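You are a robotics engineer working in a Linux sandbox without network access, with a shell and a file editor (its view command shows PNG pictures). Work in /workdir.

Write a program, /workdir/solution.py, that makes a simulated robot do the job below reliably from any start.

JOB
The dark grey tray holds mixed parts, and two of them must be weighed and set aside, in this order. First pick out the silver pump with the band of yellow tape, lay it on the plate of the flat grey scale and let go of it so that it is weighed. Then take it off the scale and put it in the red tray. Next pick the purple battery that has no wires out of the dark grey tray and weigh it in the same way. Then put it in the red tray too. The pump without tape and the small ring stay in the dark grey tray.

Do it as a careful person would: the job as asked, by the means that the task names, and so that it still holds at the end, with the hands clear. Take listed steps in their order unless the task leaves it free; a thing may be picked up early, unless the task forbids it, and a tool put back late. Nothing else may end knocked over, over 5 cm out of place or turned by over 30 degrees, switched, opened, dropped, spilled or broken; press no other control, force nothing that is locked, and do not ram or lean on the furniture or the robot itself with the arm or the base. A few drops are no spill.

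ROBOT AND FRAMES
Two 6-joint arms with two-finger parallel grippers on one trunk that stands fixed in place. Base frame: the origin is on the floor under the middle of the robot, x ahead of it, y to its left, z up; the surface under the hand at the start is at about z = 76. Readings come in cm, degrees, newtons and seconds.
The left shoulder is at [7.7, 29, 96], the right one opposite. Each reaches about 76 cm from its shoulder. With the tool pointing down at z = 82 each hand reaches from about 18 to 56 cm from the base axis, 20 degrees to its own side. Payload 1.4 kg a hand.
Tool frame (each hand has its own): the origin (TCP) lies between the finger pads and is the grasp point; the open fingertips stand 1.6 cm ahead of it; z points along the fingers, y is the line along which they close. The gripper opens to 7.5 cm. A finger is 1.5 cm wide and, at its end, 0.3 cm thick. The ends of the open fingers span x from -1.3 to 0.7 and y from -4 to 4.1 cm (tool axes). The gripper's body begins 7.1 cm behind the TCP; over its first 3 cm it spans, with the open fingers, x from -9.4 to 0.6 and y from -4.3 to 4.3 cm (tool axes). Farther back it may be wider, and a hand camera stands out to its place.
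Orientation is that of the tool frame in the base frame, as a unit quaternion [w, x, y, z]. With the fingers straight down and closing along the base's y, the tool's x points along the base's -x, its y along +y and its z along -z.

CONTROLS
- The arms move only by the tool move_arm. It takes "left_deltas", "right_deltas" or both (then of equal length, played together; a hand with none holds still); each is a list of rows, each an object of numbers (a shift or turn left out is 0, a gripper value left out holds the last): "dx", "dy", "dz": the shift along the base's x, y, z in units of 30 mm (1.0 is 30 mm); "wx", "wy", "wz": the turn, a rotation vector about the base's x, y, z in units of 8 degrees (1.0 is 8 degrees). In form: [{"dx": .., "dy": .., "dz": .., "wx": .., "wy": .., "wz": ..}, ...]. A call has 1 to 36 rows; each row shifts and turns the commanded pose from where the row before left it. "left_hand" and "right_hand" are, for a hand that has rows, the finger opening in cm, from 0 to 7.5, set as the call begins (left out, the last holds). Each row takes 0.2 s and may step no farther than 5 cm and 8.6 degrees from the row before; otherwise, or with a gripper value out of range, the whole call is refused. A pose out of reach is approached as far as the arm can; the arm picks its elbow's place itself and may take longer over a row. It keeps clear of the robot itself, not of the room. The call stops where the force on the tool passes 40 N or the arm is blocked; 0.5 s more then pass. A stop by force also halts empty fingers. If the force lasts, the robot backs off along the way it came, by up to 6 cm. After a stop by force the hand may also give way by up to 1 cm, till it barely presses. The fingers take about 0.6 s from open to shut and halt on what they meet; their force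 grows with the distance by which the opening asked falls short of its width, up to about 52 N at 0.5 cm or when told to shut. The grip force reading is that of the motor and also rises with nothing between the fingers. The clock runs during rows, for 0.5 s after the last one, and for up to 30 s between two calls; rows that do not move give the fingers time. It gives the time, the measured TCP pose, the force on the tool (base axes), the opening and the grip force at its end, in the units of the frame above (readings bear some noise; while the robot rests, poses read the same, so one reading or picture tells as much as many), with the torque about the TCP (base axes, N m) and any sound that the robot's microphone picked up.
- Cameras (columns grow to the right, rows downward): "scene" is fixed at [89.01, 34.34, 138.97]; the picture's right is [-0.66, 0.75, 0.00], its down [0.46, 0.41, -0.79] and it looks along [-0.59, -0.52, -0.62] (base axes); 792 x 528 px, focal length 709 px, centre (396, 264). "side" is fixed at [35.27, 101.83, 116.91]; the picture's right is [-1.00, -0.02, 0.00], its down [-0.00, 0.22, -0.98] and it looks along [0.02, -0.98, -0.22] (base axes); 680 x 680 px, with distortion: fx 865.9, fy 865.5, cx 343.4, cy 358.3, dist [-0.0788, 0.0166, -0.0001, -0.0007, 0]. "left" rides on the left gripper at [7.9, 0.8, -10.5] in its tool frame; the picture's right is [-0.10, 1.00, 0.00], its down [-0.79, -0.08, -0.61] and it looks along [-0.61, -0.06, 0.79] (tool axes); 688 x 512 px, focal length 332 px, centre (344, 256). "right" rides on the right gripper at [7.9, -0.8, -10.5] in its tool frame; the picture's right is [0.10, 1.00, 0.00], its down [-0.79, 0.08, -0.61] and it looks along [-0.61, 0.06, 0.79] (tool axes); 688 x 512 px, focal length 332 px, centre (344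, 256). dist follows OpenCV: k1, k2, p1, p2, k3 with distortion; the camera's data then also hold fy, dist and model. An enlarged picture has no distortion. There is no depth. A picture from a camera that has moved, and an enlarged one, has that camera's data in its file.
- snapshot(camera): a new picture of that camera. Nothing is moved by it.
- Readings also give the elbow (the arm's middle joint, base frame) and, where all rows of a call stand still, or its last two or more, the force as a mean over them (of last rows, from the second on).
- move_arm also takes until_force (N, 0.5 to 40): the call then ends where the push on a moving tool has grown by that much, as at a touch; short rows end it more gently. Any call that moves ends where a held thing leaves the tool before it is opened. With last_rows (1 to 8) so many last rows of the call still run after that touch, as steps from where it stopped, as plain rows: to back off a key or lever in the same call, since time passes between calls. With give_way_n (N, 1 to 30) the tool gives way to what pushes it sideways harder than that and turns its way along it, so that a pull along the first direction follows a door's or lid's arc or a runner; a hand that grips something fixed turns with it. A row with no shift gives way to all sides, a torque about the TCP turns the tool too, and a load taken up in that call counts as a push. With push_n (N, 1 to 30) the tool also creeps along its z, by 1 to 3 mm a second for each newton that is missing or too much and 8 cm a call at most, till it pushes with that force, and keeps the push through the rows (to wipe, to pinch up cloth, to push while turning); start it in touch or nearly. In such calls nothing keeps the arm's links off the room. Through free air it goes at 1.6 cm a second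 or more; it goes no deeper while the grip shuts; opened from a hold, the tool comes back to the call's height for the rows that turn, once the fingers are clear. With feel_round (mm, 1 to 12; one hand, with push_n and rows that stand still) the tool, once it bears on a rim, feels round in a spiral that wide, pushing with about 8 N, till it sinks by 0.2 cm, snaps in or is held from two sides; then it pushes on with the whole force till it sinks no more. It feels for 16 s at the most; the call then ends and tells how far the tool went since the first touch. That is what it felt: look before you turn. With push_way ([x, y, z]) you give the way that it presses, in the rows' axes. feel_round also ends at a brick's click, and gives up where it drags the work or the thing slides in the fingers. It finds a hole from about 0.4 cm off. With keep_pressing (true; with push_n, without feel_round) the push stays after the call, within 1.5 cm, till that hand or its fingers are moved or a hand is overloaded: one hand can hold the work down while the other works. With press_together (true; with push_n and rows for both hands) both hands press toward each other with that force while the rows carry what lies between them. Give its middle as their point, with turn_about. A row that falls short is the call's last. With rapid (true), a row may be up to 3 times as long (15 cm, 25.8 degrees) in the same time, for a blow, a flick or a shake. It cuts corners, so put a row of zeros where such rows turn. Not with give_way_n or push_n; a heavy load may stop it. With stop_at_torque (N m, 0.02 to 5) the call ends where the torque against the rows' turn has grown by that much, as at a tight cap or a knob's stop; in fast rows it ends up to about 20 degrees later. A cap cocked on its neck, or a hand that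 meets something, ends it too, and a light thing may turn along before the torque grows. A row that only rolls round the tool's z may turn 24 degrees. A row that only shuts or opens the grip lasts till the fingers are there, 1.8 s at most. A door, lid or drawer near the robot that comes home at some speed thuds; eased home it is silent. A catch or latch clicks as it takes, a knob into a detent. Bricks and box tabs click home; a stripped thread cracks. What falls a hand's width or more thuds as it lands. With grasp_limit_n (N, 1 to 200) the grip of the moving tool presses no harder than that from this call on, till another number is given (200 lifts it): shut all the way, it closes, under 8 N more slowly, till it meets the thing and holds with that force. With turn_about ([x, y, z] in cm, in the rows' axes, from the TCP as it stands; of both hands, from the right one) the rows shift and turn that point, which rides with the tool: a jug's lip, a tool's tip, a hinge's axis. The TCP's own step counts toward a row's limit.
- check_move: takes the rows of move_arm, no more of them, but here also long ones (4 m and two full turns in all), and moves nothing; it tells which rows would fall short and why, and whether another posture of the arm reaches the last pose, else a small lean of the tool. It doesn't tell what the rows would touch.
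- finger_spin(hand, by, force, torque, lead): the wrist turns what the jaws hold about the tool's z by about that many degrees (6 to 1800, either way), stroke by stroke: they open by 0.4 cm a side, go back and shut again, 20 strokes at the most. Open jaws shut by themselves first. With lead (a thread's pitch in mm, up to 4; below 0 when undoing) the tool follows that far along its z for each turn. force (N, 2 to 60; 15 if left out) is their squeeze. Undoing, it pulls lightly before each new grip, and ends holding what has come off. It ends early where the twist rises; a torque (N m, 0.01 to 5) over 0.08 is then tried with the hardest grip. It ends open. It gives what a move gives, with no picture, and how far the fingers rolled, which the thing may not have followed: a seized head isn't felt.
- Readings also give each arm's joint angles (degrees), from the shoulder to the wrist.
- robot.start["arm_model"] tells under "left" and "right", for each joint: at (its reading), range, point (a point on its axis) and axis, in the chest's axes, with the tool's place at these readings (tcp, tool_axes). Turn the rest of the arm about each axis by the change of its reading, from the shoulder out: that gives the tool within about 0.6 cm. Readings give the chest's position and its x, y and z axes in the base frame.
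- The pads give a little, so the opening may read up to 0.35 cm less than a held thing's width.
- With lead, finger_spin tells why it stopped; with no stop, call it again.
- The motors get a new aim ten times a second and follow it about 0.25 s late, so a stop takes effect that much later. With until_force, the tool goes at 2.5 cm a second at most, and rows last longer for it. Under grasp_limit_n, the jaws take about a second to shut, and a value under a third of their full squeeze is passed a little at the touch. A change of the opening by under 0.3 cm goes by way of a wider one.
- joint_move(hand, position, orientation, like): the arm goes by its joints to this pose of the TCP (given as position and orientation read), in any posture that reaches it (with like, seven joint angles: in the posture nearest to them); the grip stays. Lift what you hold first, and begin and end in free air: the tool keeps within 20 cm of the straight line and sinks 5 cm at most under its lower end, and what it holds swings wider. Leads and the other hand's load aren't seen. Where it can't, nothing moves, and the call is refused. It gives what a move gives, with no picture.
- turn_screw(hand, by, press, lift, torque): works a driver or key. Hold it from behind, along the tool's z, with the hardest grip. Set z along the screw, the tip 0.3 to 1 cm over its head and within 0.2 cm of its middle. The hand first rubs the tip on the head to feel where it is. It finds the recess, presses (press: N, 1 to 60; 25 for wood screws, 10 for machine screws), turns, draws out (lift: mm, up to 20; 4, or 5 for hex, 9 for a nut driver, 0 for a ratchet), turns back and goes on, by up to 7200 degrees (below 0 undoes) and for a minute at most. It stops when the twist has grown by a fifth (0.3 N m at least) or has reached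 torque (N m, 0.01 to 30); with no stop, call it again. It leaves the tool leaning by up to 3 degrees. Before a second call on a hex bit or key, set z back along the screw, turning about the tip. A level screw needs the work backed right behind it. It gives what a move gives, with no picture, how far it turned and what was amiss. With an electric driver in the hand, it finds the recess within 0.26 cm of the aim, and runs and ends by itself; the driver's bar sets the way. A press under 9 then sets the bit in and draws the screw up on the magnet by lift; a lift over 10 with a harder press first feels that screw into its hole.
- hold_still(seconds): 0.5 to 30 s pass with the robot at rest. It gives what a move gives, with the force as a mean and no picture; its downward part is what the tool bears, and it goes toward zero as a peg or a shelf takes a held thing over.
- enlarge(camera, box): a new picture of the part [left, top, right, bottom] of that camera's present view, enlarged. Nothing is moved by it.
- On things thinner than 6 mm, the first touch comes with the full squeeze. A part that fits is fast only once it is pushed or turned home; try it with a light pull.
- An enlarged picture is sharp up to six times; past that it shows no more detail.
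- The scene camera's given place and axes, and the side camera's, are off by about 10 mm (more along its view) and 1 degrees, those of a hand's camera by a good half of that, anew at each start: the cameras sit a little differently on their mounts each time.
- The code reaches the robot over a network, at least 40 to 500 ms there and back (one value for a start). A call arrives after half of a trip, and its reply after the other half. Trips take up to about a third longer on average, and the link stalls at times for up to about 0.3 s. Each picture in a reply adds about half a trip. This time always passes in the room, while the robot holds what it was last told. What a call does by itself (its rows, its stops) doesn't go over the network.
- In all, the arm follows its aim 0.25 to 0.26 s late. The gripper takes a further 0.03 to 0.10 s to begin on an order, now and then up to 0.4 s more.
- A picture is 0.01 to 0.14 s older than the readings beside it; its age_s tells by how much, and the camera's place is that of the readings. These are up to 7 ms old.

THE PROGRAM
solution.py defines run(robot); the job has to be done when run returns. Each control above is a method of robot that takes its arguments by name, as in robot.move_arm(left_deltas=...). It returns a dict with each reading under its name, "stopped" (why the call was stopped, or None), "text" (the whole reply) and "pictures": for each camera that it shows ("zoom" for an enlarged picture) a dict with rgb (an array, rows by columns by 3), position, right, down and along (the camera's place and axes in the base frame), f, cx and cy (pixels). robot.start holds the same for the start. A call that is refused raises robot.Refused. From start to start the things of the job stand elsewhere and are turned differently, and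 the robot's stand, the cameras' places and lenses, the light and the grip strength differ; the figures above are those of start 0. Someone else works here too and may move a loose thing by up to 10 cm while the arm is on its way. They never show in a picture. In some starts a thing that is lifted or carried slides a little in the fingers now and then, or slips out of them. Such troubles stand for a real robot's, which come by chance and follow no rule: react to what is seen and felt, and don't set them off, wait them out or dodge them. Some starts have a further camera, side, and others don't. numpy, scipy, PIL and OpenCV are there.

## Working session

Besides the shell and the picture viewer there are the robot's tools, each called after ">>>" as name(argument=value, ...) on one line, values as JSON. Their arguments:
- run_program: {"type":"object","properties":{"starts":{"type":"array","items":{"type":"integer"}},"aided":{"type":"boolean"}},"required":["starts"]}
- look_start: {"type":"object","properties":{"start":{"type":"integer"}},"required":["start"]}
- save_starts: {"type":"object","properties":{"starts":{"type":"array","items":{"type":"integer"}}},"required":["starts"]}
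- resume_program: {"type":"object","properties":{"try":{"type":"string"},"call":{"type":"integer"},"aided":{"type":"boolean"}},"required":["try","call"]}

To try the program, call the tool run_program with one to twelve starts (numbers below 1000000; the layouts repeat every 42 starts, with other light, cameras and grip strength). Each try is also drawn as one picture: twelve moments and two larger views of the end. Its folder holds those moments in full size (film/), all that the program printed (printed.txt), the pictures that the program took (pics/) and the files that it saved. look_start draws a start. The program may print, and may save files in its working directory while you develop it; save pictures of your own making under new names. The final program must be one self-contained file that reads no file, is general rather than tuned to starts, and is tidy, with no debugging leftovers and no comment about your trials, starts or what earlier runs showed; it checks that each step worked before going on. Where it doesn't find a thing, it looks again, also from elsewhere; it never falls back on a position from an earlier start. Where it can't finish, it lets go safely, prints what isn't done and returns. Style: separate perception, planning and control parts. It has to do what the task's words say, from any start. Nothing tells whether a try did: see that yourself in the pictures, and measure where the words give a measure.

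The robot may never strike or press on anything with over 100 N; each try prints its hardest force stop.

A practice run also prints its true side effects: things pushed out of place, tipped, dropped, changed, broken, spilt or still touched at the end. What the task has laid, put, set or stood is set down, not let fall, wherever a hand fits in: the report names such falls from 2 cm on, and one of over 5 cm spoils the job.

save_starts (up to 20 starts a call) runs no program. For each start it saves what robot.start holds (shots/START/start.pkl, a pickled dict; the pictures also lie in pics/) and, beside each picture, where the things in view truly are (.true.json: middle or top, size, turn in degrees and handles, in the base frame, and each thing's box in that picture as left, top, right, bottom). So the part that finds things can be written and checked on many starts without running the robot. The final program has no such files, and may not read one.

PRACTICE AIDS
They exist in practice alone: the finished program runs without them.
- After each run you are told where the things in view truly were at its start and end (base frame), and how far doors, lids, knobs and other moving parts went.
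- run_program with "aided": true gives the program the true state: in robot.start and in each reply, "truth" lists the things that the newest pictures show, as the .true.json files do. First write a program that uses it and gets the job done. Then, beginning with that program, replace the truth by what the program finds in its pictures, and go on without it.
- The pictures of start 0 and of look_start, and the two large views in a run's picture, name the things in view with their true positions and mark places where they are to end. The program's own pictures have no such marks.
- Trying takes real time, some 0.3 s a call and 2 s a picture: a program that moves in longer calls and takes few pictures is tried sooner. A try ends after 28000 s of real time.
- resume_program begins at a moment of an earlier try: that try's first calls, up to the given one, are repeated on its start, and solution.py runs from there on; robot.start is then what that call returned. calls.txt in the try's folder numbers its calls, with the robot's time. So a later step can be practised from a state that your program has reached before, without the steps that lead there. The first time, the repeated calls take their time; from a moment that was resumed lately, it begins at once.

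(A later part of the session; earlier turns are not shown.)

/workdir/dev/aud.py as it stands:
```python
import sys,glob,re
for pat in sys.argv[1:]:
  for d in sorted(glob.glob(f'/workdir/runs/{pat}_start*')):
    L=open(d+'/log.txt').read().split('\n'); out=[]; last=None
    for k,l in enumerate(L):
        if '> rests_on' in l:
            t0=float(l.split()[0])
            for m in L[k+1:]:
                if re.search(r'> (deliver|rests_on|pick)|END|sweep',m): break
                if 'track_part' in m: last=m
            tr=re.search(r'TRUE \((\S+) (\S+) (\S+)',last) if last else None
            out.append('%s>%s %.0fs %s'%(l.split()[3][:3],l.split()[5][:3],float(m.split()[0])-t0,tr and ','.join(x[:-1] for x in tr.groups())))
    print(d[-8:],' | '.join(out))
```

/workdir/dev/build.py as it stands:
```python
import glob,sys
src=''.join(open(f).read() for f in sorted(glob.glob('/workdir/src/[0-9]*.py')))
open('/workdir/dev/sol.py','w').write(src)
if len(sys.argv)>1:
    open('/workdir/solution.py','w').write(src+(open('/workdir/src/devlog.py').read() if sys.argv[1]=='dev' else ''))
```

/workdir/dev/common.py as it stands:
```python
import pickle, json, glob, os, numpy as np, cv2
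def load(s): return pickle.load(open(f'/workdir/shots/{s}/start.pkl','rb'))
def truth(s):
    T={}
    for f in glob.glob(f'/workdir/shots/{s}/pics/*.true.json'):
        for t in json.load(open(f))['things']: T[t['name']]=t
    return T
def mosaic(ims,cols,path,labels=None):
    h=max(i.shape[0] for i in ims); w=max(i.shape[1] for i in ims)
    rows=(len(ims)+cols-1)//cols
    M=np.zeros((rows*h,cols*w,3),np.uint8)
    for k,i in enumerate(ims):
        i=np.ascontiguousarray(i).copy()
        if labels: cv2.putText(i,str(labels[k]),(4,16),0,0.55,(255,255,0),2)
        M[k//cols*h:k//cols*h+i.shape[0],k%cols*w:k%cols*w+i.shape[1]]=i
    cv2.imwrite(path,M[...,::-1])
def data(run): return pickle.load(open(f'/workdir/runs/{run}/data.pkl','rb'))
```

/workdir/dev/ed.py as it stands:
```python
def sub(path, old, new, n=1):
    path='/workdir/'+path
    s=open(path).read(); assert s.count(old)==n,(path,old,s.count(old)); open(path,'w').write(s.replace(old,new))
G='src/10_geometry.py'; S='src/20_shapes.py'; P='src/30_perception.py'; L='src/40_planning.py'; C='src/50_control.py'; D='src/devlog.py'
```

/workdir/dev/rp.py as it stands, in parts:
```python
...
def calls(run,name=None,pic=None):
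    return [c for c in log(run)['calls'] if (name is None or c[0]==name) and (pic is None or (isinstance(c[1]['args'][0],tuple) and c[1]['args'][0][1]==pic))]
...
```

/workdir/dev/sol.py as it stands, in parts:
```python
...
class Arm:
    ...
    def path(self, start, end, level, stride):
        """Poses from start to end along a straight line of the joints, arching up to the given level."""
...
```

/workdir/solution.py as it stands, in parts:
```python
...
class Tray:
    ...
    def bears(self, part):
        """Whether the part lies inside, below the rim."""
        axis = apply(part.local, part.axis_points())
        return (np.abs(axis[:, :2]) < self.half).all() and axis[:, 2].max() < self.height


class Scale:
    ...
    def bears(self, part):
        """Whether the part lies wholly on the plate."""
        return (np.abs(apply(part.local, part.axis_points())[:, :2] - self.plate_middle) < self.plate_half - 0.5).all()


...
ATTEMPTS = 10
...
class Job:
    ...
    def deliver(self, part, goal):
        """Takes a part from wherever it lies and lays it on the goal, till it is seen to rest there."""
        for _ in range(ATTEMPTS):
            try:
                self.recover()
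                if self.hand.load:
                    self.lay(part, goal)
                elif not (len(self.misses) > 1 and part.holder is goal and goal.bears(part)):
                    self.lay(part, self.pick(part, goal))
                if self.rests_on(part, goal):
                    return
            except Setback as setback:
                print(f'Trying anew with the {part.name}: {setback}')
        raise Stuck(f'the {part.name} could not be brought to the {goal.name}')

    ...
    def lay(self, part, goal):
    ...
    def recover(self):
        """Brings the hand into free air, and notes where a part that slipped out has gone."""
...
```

View /tmp/w1.png

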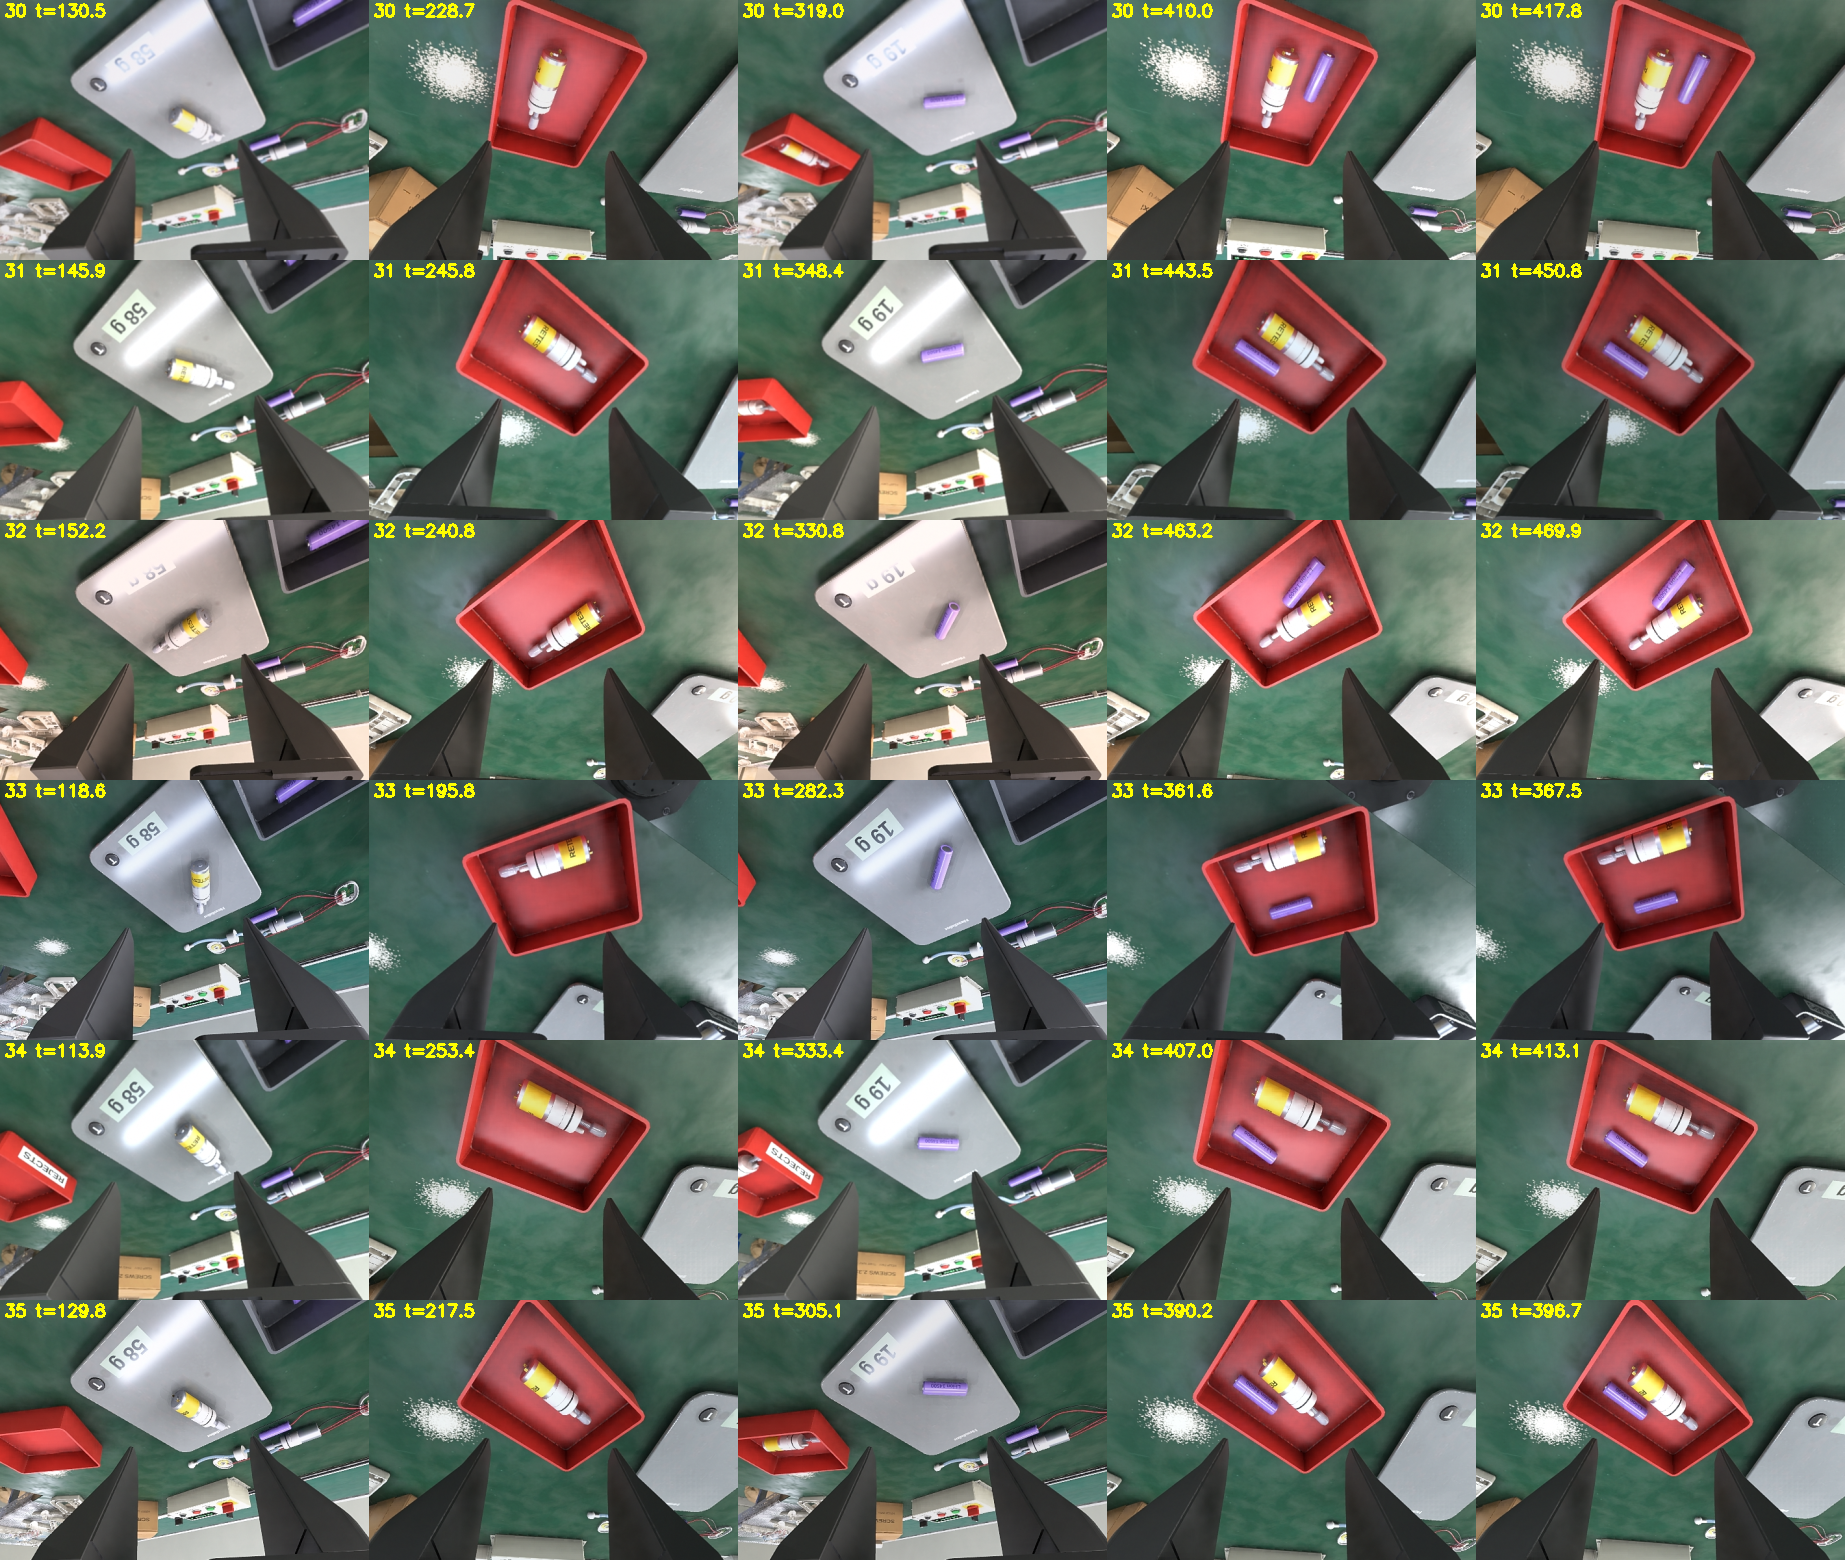

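View /tmp/w2.png

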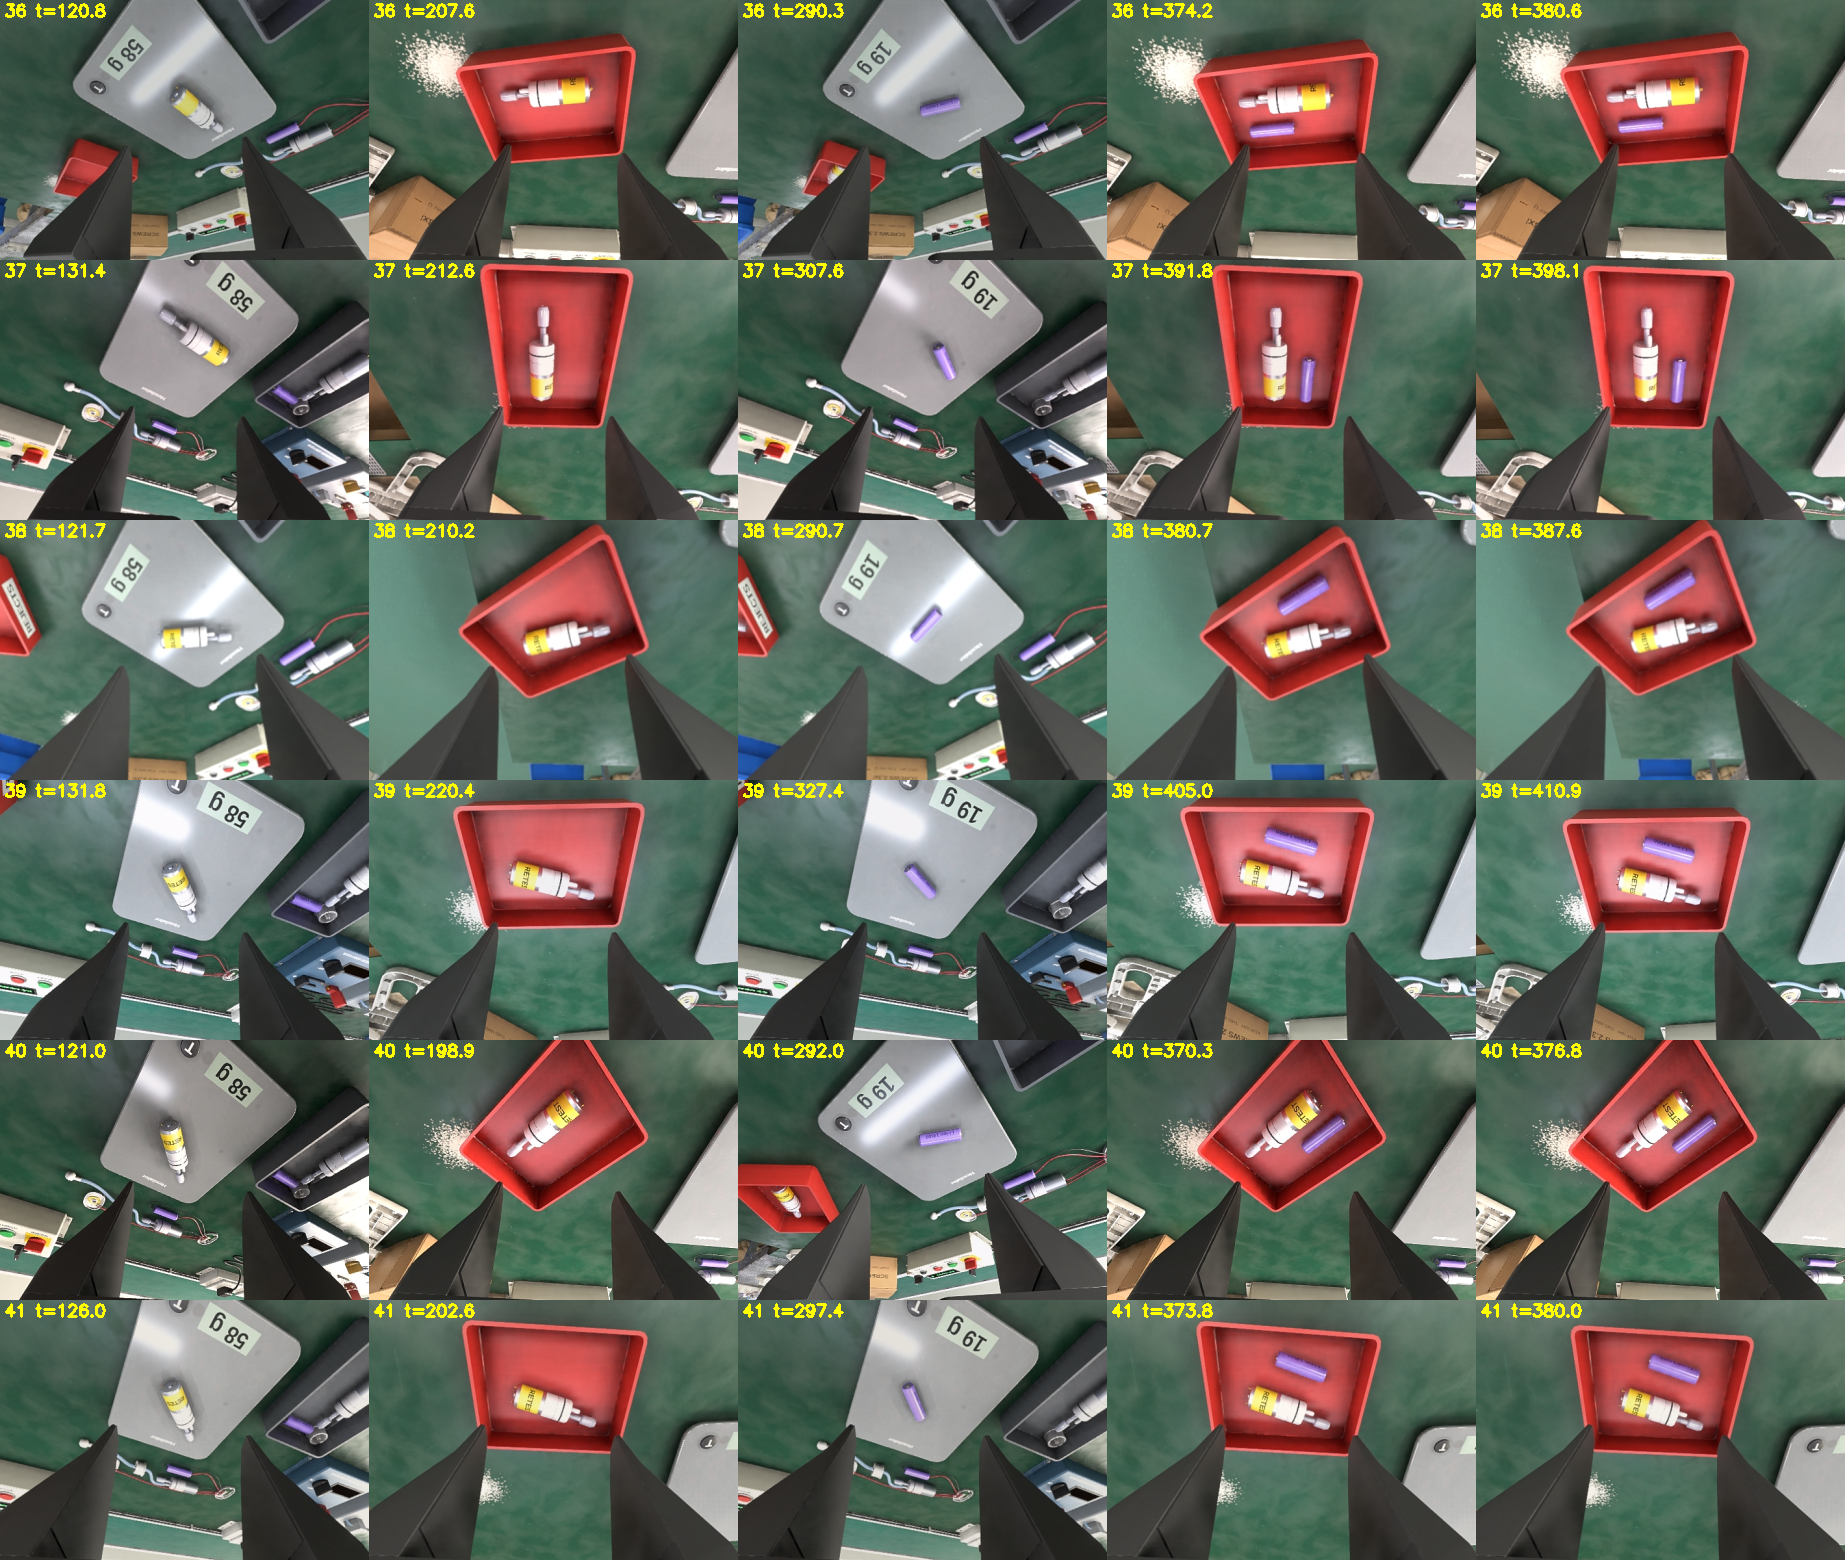

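```bash
cd /workdir/dev; cat > seq.py <<'E'
"""Mosaic of the pictures of a run between two times."""
from common import *; import sys
run,t0,t1=sys.argv[1],float(sys.argv[2]),float(sys.argv[3])
d=f'/workdir/runs/{run}'; calls=[l.split() for l in open(d+'/calls.txt')]
pics=sorted(p for p in glob.glob(d+'/pics/*.png') if not os.path.basename(p).startswith('000'))
shots=[c for c in calls if c[3] in('snapshot','enlarge')]
got=[(p,c) for p,c in zip(pics,shots) if t0<=float(c[1])<=t1]
mosaic([cv2.resize(cv2.imread(p)[:420,60:628,::-1],(284,210),interpolation=cv2.INTER_AREA) for p,c in got],6,sys.argv[4],[f'{run[9:]} {c[1]} {p[-9:-4].strip("_")}' for p,c in got])
E
python3 seq.py 034_start32 330 465 /tmp/s1.png; python3 seq.py 034_start34 140 255 /tmp/s2.png;  python3 seq.py 034_start30 128 165 /tmp/s3.png
```

```text
(no output)
```

View /tmp/s1.png

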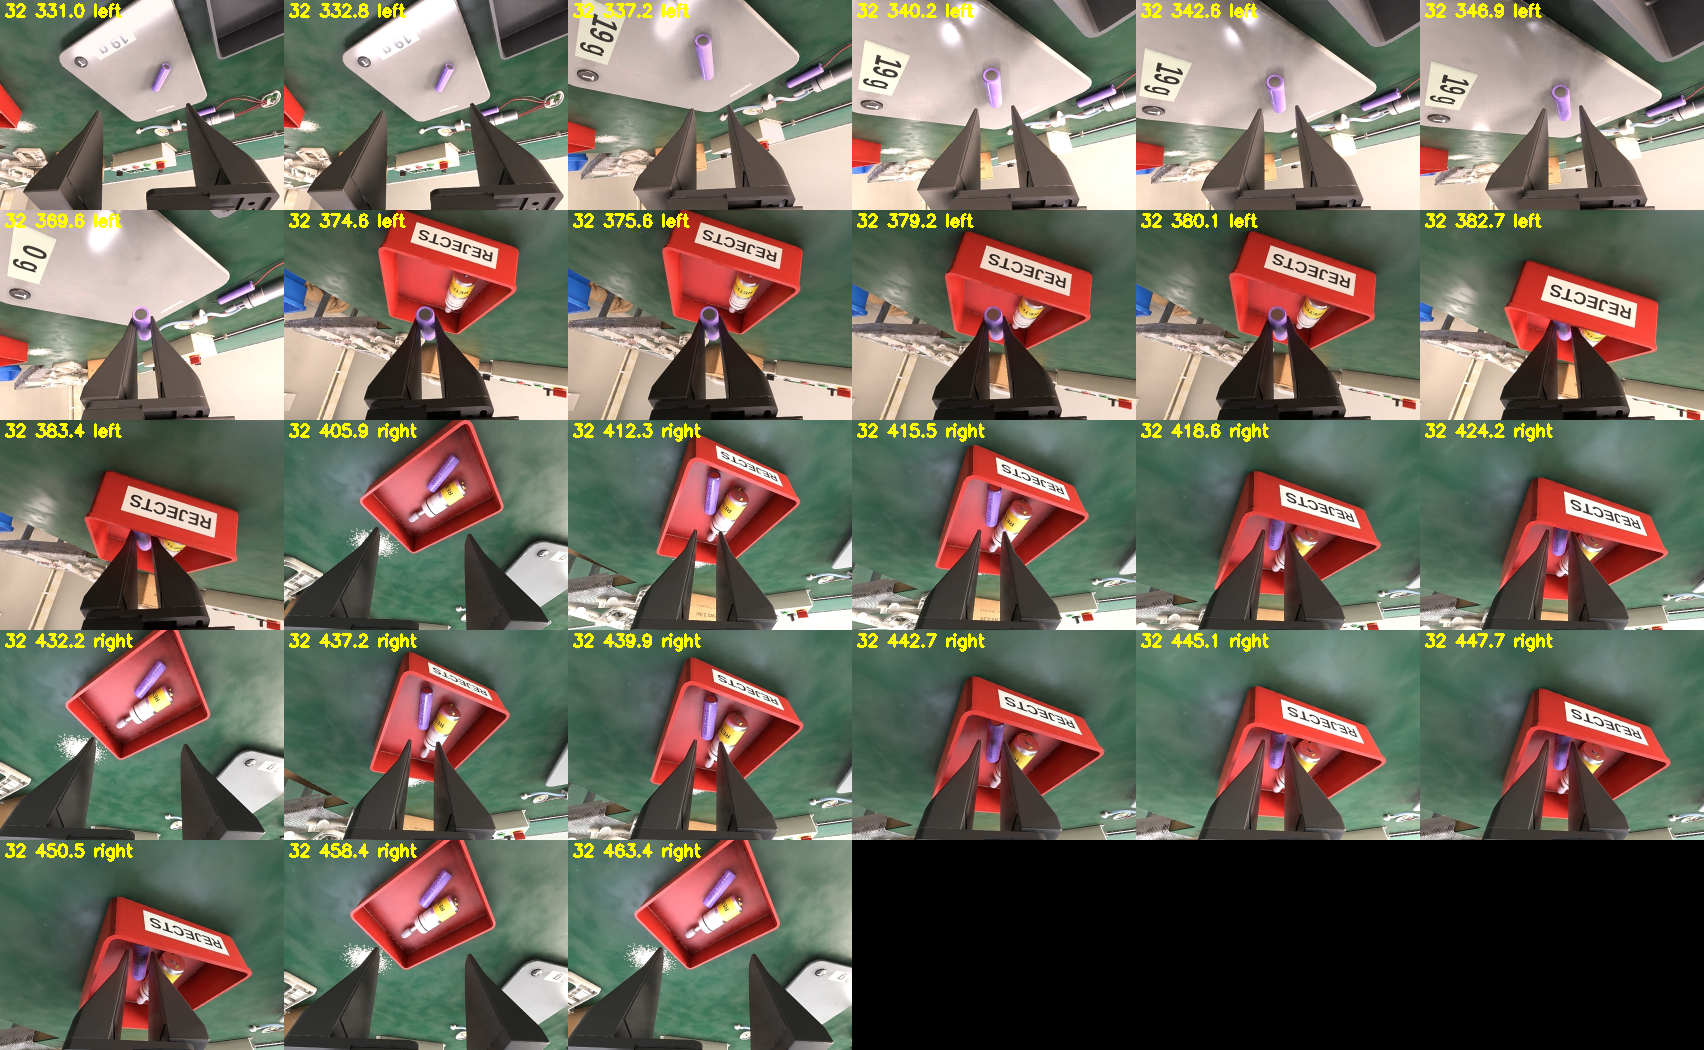

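View /tmp/s2.png

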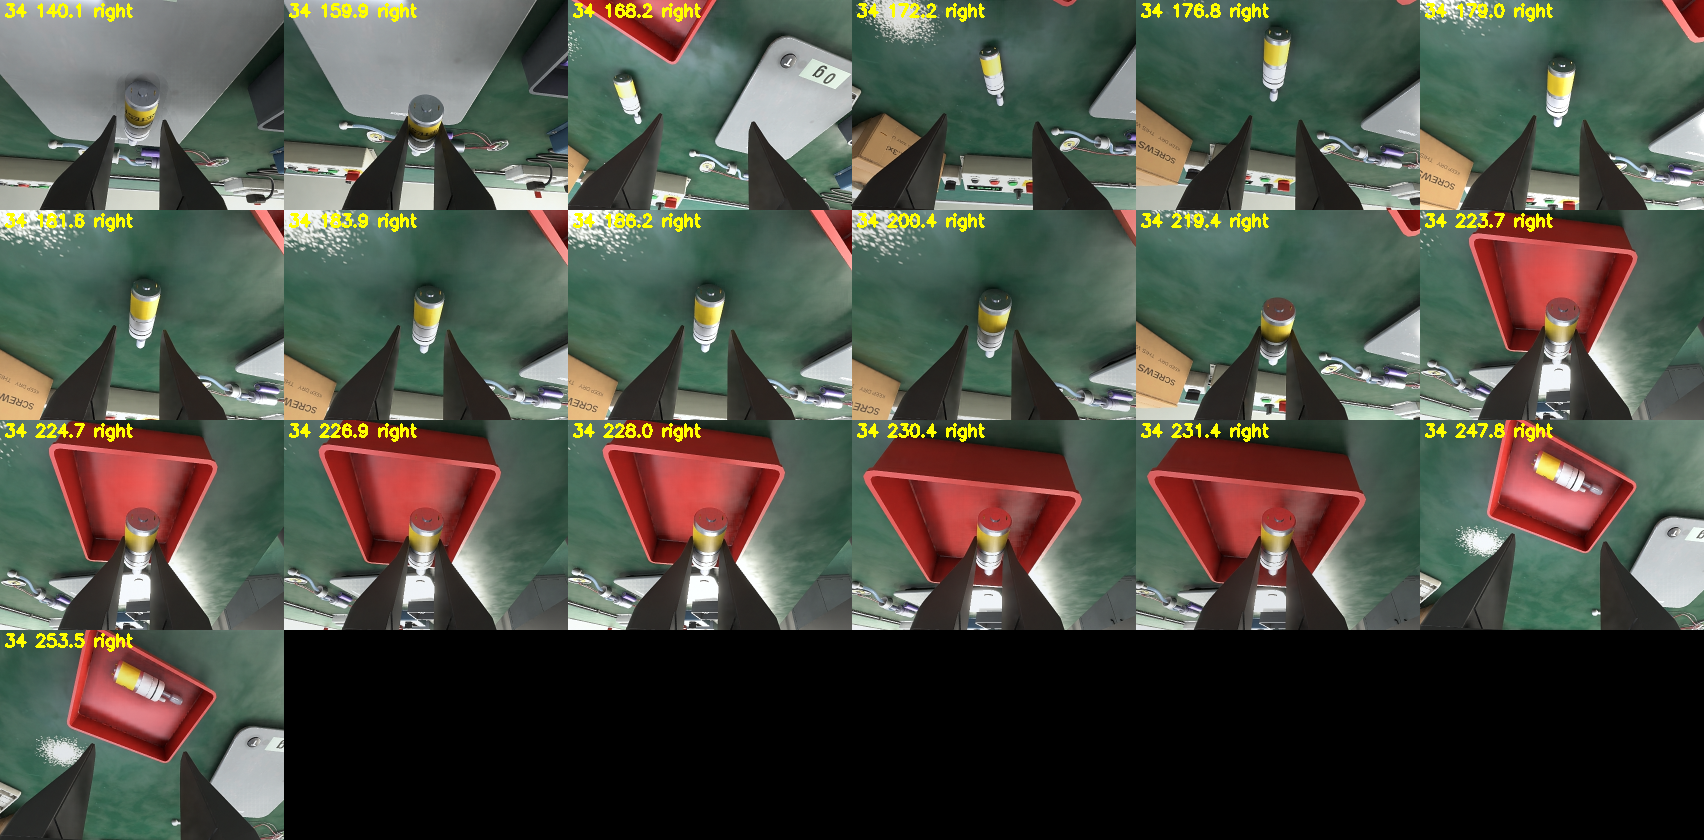

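View /tmp/s3.png

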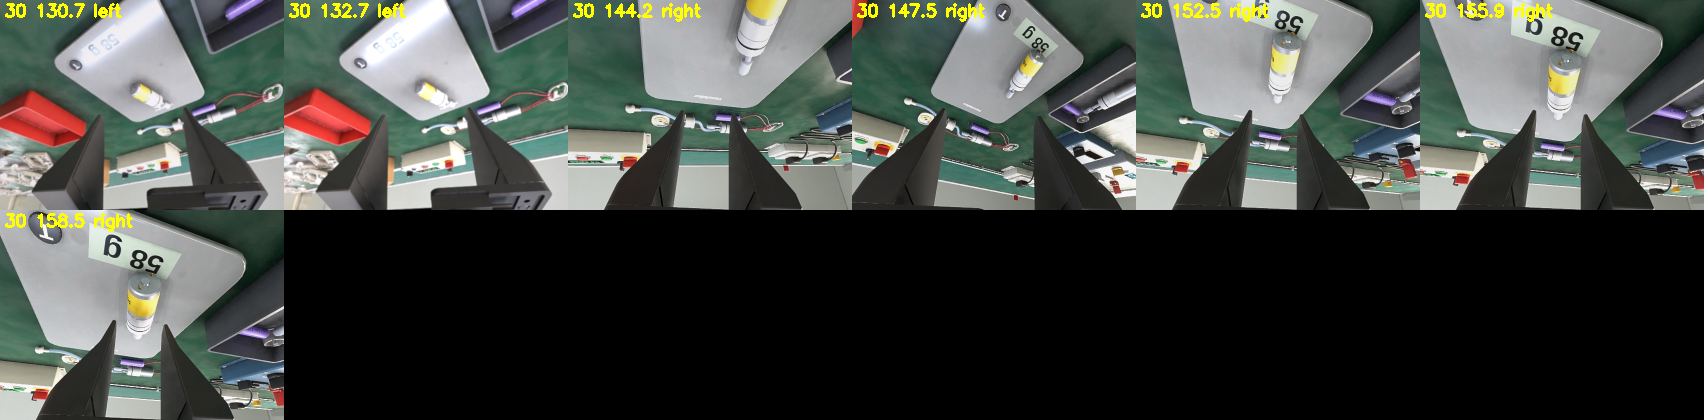

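```bash
cd /workdir/dev; cp ../solution.py ../src_v8/solution_validated_034.py; cat > /tmp/e.py <<'E'
from ed import *
sub(C,'''        """Takes a part from wherever it lies and lays it on the goal, till it is seen to rest there."""
        for _ in range(ATTEMPTS):
            try:
                self.recover()
                if self.hand.load:
                    self.lay(part, goal)
                elif not (len(self.misses) > 1 and part.holder is goal and goal.bears(part)):
''','''        """Takes a part from wherever it lies and lays it on the goal, till it is seen to rest there.

        A part that has been laid there is left alone. One that has fallen there gets two tries at being laid anew.
        """
        for _ in range(ATTEMPTS):
            try:
                self.recover()
                if self.hand.load:
                    self.lay(part, goal)
                elif part.holder is not goal or not goal.bears(part) or len(self.misses) == 1:
''')
E
PYTHONPATH=.:$PYTHONPATH python3 /tmp/e.py; python3 build.py dev; awk 'length>120{print FILENAME":"FNR": "$0}' ../src/[1-5]0*.py
```

```text
(no output)
```

>>> run_program(starts=[32,74,116,158], aided=true)

```text
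start 32: the program ran to its end; ended at 414 s after 279 calls; force stops 0; side effects: none; picture: runs/035_start32/film.png
truly, at the start (base frame, cm): yellow-taped pump middle [55.0, 19.5, 77.5], turned -4.0 degrees; bench scale pan top [64.8, 5.0, 77.8], turned -90.0 degrees; reject tray middle [49.2, -23.0, 78.0], turned -132.0 degrees; bare battery cell middle [60.4, 21.9, 77.0], turned -89.0 degrees; bench scale tare button middle [54.4, -0.5, 77.9], slid to -0.0 (shut 0.0, open 0.2); bare pump middle [54.4, 24.6, 77.5], turned 0.0 degrees; bench scale middle [63.0, 5.0, 76.9], turned -90.0 degrees
truly, at the end (base frame, cm): yellow-taped pump middle [51.3, -21.5, 77.5], turned -39.0 degrees; bench scale pan top [64.8, 5.0, 77.8], turned -90.0 degrees; reject tray middle [49.2, -23.0, 78.0], turned -132.0 degrees; bare battery cell middle [45.8, -21.6, 77.0], turned -41.0 degrees; bare pump middle [54.4, 24.6, 77.5], turned 0.0 degrees; pump tray middle [55.0, 22.0, 78.0], turned -90.0 degrees; spare bottle collar middle [60.6, 26.1, 77.1], turned -90.0 degrees; charger power switch middle [67.6, 35.0, 80.5], turned to 0.0 degrees (shut 0.0, open 90.0)
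truly, parts that move: bench scale tare button slides from 0 (shut) to 2 (open) mm: -0 at the start, -0 to -0 on the way, -0 at the end; charger power switch turns from 0 (shut) to 90 (open) degrees: 0 at the start, 0 to 0 on the way, 0 at the end; charger contact slide slides from 0 (shut) to 16 (open) mm: 16 at the start, 16 to 16 on the way, 16 at the end

start 74: the program ran to its end; ended at 565 s after 378 calls; force stops 0; side effects: none; picture: runs/035_start74/film.png
truly, at the start (base frame, cm): yellow-taped pump middle [55.0, 19.5, 77.5], turned -4.0 degrees; bench scale pan top [64.8, 5.0, 77.8], turned -90.0 degrees; reject tray middle [49.2, -23.0, 78.0], turned -132.0 degrees; bare battery cell middle [60.4, 21.9, 77.0], turned -89.0 degrees; bare pump middle [54.4, 24.6, 77.5], turned 0.0 degrees; pump tray middle [55.0, 22.0, 78.0], turned -90.0 degrees; spare bottle collar middle [60.6, 26.1, 77.1], turned -90.0 degrees; bench scale tare button middle [54.4, -0.5, 77.9], slid to -0.0 (shut 0.0, open 0.2); bench scale middle [63.0, 5.0, 76.9], turned -90.0 degrees; charger power switch middle [67.6, 35.0, 80.5], turned to 0.0 degrees (shut 0.0, open 90.0)
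truly, at the end (base frame, cm): yellow-taped pump middle [51.1, -21.9, 77.5], turned -41.0 degrees; bench scale pan top [64.8, 5.0, 77.8], turned -90.0 degrees; reject tray middle [49.2, -23.0, 78.0], turned -132.0 degrees; bare battery cell middle [50.0, -26.4, 77.0], turned -42.0 degrees; bare pump middle [54.4, 24.6, 77.5], turned 0.0 degrees; pump tray middle [55.0, 22.0, 78.0], turned -90.0 degrees; spare bottle collar middle [60.6, 26.1, 77.1], turned -90.0 degrees; charger power switch middle [67.6, 35.0, 80.5], turned to 0.0 degrees (shut 0.0, open 90.0)
truly, parts that move: bench scale tare button slides from 0 (shut) to 2 (open) mm: -0 at the start, -0 to -0 on the way, -0 at the end; charger power switch turns from 0 (shut) to 90 (open) degrees: 0 at the start, 0 to 0 on the way, 0 at the end; charger contact slide slides from 0 (shut) to 16 (open) mm: 16 at the start, 16 to 16 on the way, 16 at the end; tester vent valve turns from 0 (shut) to 90 (open) degrees: 0 at the start, 0 to 0 on the way, 0 at the end
Trying anew with the taped pump: stopped in row 7 (right hand): the held thing left the tool; the commanded pose is now the measured one
Trying anew with the taped pump: it is not where it was
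Trying anew with the taped pump: the fingers met something

start 116: the program ran to its end; ended at 767 s after 593 calls; force stops 0; side effects: none; picture: runs/035_start116/film.png
truly, at the start (base frame, cm): yellow-taped pump middle [55.0, 19.5, 77.5], turned -4.0 degrees; bench scale pan top [64.8, 5.0, 77.8], turned -90.0 degrees; reject tray middle [49.2, -23.0, 78.0], turned -132.0 degrees; bare battery cell middle [60.4, 21.9, 77.0], turned -89.0 degrees; bench scale tare button middle [54.4, -0.5, 77.9], slid to -0.0 (shut 0.0, open 0.2); bare pump middle [54.4, 24.6, 77.5], turned 0.0 degrees
truly, at the end (base frame, cm): yellow-taped pump middle [47.1, -23.3, 77.5], turned -82.0 degrees; bench scale pan top [64.8, 5.0, 77.8], turned -90.0 degrees; reject tray middle [48.8, -22.9, 78.0], turned -131.0 degrees; bare battery cell middle [43.8, -22.3, 77.0], turned 120.0 degrees; bare pump middle [54.4, 22.6, 77.5], turned -1.0 degrees; pump tray middle [55.0, 22.0, 78.0], turned -90.0 degrees; spare bottle collar middle [60.6, 26.1, 77.1], turned -90.0 degrees; charger power switch middle [67.6, 35.0, 80.5], turned to 0.0 degrees (shut 0.0, open 90.0)
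truly, parts that move: bench scale tare button slides from 0 (shut) to 2 (open) mm: -0 at the start, -0 to -0 on the way, -0 at the end; charger power switch turns from 0 (shut) to 90 (open) degrees: 0 at the start, 0 to 0 on the way, 0 at the end; charger contact slide slides from 0 (shut) to 16 (open) mm: 16 at the start, 16 to 16 on the way, 16 at the end
Trying anew with the bare battery: stopped in row 7 (left hand): the held thing left the tool; the commanded pose is now the measured one
Trying anew with the bare battery: the fingers missed it

start 158: the program ran to its end; ended at 439 s after 288 calls; force stops 0; side effects: none; picture: runs/035_start158/film.png
truly, at the start (base frame, cm): yellow-taped pump middle [55.0, 19.5, 77.5], turned -4.0 degrees; bench scale pan top [64.8, 5.0, 77.8], turned -90.0 degrees; reject tray middle [49.2, -23.0, 78.0], turned -132.0 degrees; bare battery cell middle [60.4, 21.9, 77.0], turned -89.0 degrees; bare pump middle [54.4, 24.6, 77.5], turned 0.0 degrees; pump tray middle [55.0, 22.0, 78.0], turned -90.0 degrees; spare bottle collar middle [60.6, 26.1, 77.1], turned -90.0 degrees; bench scale tare button middle [54.4, -0.5, 77.9], slid to -0.0 (shut 0.0, open 0.2); bench scale middle [63.0, 5.0, 76.9], turned -90.0 degrees; charger power switch middle [67.6, 35.0, 80.5], turned to 0.0 degrees (shut 0.0, open 90.0)
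truly, at the end (base frame, cm): yellow-taped pump middle [51.0, -21.5, 77.5], turned -42.0 degrees; bench scale pan top [64.8, 5.0, 77.8], turned -90.0 degrees; reject tray middle [49.2, -23.0, 78.0], turned -132.0 degrees; bare battery cell middle [47.1, -22.0, 77.0], turned -42.0 degrees; bare pump middle [54.4, 24.6, 77.5], turned 0.0 degrees; pump tray middle [55.0, 22.0, 78.0], turned -90.0 degrees; spare bottle collar middle [60.6, 26.1, 77.1], turned -90.0 degrees; charger power switch middle [67.6, 35.0, 80.5], turned to 0.0 degrees (shut 0.0, open 90.0)
truly, parts that move: bench scale tare button slides from 0 (shut) to 2 (open) mm: -0 at the start, -0 to -0 on the way, -0 at the end; charger power switch turns from 0 (shut) to 90 (open) degrees: 0 at the start, 0 to 0 on the way, 0 at the end; charger contact slide slides from 0 (shut) to 16 (open) mm: 16 at the start, 16 to 16 on the way, 16 at the end; tester vent valve turns from 0 (shut) to 90 (open) degrees: 0 at the start, 0 to 0 on the way, 0 at the end
```

```bash
cd /workdir/dev; python3 aud.py 035 | cut -c1-200; for r in 74 116; do echo == $r; grep -E "SETBACK|PLAN grasp|detect_part|ROLL|> deliver" ../runs/035_start$r/log.txt | sed -E "s/ [0-9]+\/[0-9]+\/[0-9]+//g; s/, array.*//" | cut -c1-170 | sed -n '5,40p'; done
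```

```text
start116 tap>sca 8s 1.5,3.1,3.0 | tap>red 13s 1.2,-0.1,1.5 | bar>sca 8s -3.0,2.3,2.5 | bar>red 13s 4.1,2.8,1.0 | tap>red 13s 1.9,0.5,1.5
start158 tap>sca 9s -1.6,0.0,3.0 | tap>red 8s 0.9,-2.3,1.5 | bar>sca 9s -0.8,2.6,2.5 | bar>red 8s 2.2,0.6,1.0 | tap>red 14s 0.9,-2.3,1.5
_start32 tap>sca 9s -0.4,0.3,3.0 | tap>red 8s 0.7,-2.4,1.5 | bar>sca 8s -0.3,2.3,2.5 | bar>red 14s 3.4,1.2,1.0 | tap>red 13s 0.7,-2.4,1.5
_start74 tap>sca 9s -0.1,0.5,3.0 | tap>red 7s 0.6,-2.0,1.5 | bar>sca 8s -1.6,3.9,2.5 | bar>red 7s -2.8,1.9,1.0 | tap>red 14s 0.6,-2.0,1.5
== 74
  58.5 PLAN grasp taped pump -> scale ('left', '[-0.72 0.11 1.25 yaw0.0 roll-5.0 pitch30.0]', 'open 3.54'
 135.6   detect_part pic26 taped pump ('scale', '(-0.17 0.65 3.00 y-74.7 p0.0)', 'TRUE (-0.11 0.55 3.00 y-76.0 p0.0)') 0.6s
 141.4 > deliver taped pump red tray
 143.8   detect_part pic28 taped pump ('scale', '(-0.18 0.65 3.00 y-75.2 p0.0)', 'TRUE (-0.11 0.55 3.00 y-76.0 p0.0)') 0.7s
 143.8 PLAN grasp taped pump -> red tray ('right', '[-0.00 -1.58 1.47 yaw90.0 roll0.0 pitch45.0]', 'open 7.58'
 193.8 SETBACK stopped in row 7 (right hand): the held thing left the tool; the commanded pose is now the measured one
 207.2   detect_part pic34 taped pump ('scale', '(-1.38 0.27 3.00 y-70.1 p-0.0)', 'TRUE (-1.42 0.22 3.00 y-71.0 p0.0)') 0.7s
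 211.3   detect_part pic35 taped pump ('scale', '(-1.39 0.26 3.00 y-70.2 p-0.0)', 'TRUE (-1.42 0.22 3.00 y-71.0 p0.0)') 0.6s
 211.3 PLAN grasp taped pump -> red tray ('right', '[-0.00 -1.45 1.59 yaw90.0 roll0.0 pitch40.0]', 'open 7.58'
 223.5 SETBACK it is not where it was
 226.8   detect_part pic37 taped pump ('scale', '(2.83 -4.38 3.00 y-73.3 p-0.0)', 'TRUE (2.77 -4.65 3.00 y-75.0 p0.0)') 0.7s
 226.8 PLAN grasp taped pump -> red tray ('right', '[-0.00 -1.48 1.48 yaw90.0 roll0.0 pitch45.0]', 'open 7.58'
 255.2 SETBACK the fingers met something
 261.4   detect_part pic45 taped pump ('scale', '(2.81 -4.38 3.00 y-73.7 p0.0)', 'TRUE (2.77 -4.65 3.00 y-75.0 p0.0)') 0.7s
 261.4 PLAN grasp taped pump -> red tray ('right', '[-0.00 -1.48 1.48 yaw90.0 roll0.0 pitch45.0]', 'open 7.58'
 350.9   detect_part pic58 taped pump ('red tray', '(0.77 -2.15 1.50 y-178.2 p-0.0)', 'TRUE (0.61 -2.07 1.50 y-179.0 p0.0)') 0.4s
 355.5 > deliver bare battery scale
 362.7   detect_part pic60 bare battery ('dark grey tray', '(5.44 -0.06 1.02 y91.3 p-0.0)', 'TRUE (5.40 -0.10 1.00 y-89.0 p0.0)') 0.7s
 362.7 PLAN grasp bare battery -> scale ('left', '[0.22 0.32 1.39 yaw180.0 roll10.0 pitch25.0]', 'open 2.13'
 431.4   detect_part pic70 bare battery ('scale', '(-1.65 3.86 2.52 y134.7 p-0.0)', 'TRUE (-1.60 3.90 2.50 y-45.0 p0.0)') 0.7s
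 436.9 > deliver bare battery red tray
 439.1   detect_part pic72 bare battery ('scale', '(-1.65 3.86 2.52 y134.6 p-0.0)', 'TRUE (-1.60 3.90 2.50 y-45.0 p0.0)') 0.9s
 439.1 PLAN grasp bare battery -> red tray ('right', '[0.00 1.38 1.15 yaw-90.0 roll0.0 pitch45.0]', 'open 6.46'
 511.0   detect_part pic82 taped pump ('red tray', '(1.09 -2.21 1.49 y-179.3 p0.1)', 'TRUE (0.61 -2.07 1.50 y-179.0 p0.0)') 0.7s
 540.1   detect_part pic87 bare battery ('red tray', '(-2.75 2.01 1.02 y-0.7 p-0.0)', 'TRUE (-2.87 1.99 1.00 y-180.0 p0.0)') 0.4s
 546.6   detect_part pic89 taped pump ('red tray', '(0.78 -2.14 1.50 y-177.7 p-0.0)', 'TRUE (0.61 -2.07 1.50 y-179.0 p0.0)') 0.7s
== 116
  58.2 PLAN grasp taped pump -> scale ('left', '[-0.72 0.11 1.25 yaw0.0 roll-5.0 pitch30.0]', 'open 3.54'
 131.3   detect_part pic28 taped pump ('scale', '(1.37 3.11 3.00 y-1.5 p-0.1)', 'TRUE (1.51 3.12 3.00 y-1.0 p0.0)') 0.7s
 137.1 > deliver taped pump red tray
 138.9   detect_part pic30 taped pump ('scale', '(1.39 3.11 3.01 y-1.5 p-0.1)', 'TRUE (1.51 3.12 3.00 y-1.0 p0.0)') 0.6s
 138.9 PLAN grasp taped pump -> red tray ('left', '[-1.40 0.11 1.22 yaw-0.0 roll-5.0 pitch35.0]', 'open 3.90'
 229.2   detect_part pic45 taped pump ('red tray', '(1.27 -0.29 1.50 y132.6 p0.0)', 'TRUE (1.22 -0.12 1.50 y133.0 p0.0)') 0.6s
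 233.6 > deliver bare battery scale
 240.3   detect_part pic47 bare battery ('dark grey tray', '(5.52 0.02 1.02 y91.1 p-0.0)', 'TRUE (5.40 -0.10 1.00 y-89.0 p0.0)') 0.8s
 240.3 PLAN grasp bare battery -> scale ('left', '[-0.31 0.45 1.39 yaw180.0 roll15.0 pitch35.0]', 'open 2.13'
 284.4 SETBACK stopped in row 7 (left hand): the held thing left the tool; the commanded pose is now the measured one
 291.1   detect_part pic52 bare battery ('dark grey tray', '(3.51 -2.27 1.02 y20.9 p0.0)', 'TRUE (3.50 -2.40 1.00 y-159.0 p0.0)') 0.7s
 294.4   detect_part pic53 bare battery ('dark grey tray', '(3.46 -2.36 1.02 y20.7 p0.0)', 'TRUE (3.50 -2.40 1.00 y-159.0 p0.0)') 0.9s
 294.4 PLAN grasp bare battery -> scale ('left', '[-0.48 0.04 1.33 yaw-0.0 roll-5.0 pitch20.0]', 'open 2.13'
 360.2   detect_part pic63 bare battery ('scale', '(-2.97 2.32 2.52 y90.5 p-0.0)', 'TRUE (-3.00 2.30 2.50 y91.0 p0.0)') 0.8s
 365.5 > deliver bare battery red tray
 367.1   detect_part pic65 bare battery ('scale', '(-2.98 2.32 2.52 y90.5 p-0.0)', 'TRUE (-3.00 2.30 2.50 y91.0 p0.0)') 0.6s
 367.1 PLAN grasp bare battery -> red tray ('right', '[0.00 1.61 1.12 yaw-90.0 roll0.0 pitch45.0]', 'open 6.46'
 408.3 SETBACK the fingers missed it
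 414.9   detect_part pic72 bare battery ('scale', '(-1.96 4.18 2.52 y98.9 p0.0)', 'TRUE (-2.00 4.20 2.50 y99.0 p0.0)') 0.9s
 414.9 PLAN grasp bare battery -> red tray ('left', '[0.96 0.24 1.35 yaw180.0 roll10.0 pitch35.0]', 'open 2.94'
 472.6   detect_part pic80 taped pump ('red tray', '(1.20 -0.28 1.50 y133.7 p0.1)', 'TRUE (1.22 -0.12 1.50 y133.0 p0.0)') 0.7s
 501.9   detect_part pic85 bare battery ('red tray', '(4.20 2.73 1.02 y-18.7 p0.0)', 'TRUE (4.17 2.83 1.00 y-19.0 p0.0)') 0.5s
 508.0   detect_part pic87 taped pump ('red tray', '(2.00 0.35 1.50 y139.6 p-0.0)', 'TRUE (1.99 0.57 1.50 y139.0 p0.0)') 0.7s
 532.6 ROLL 108.0 TRUE 107
 614.2 ROLL 60.0 TRUE 60
 679.1 ROLL 30.0 TRUE 30
 762.2 ROLL 3.0 TRUE 0
```

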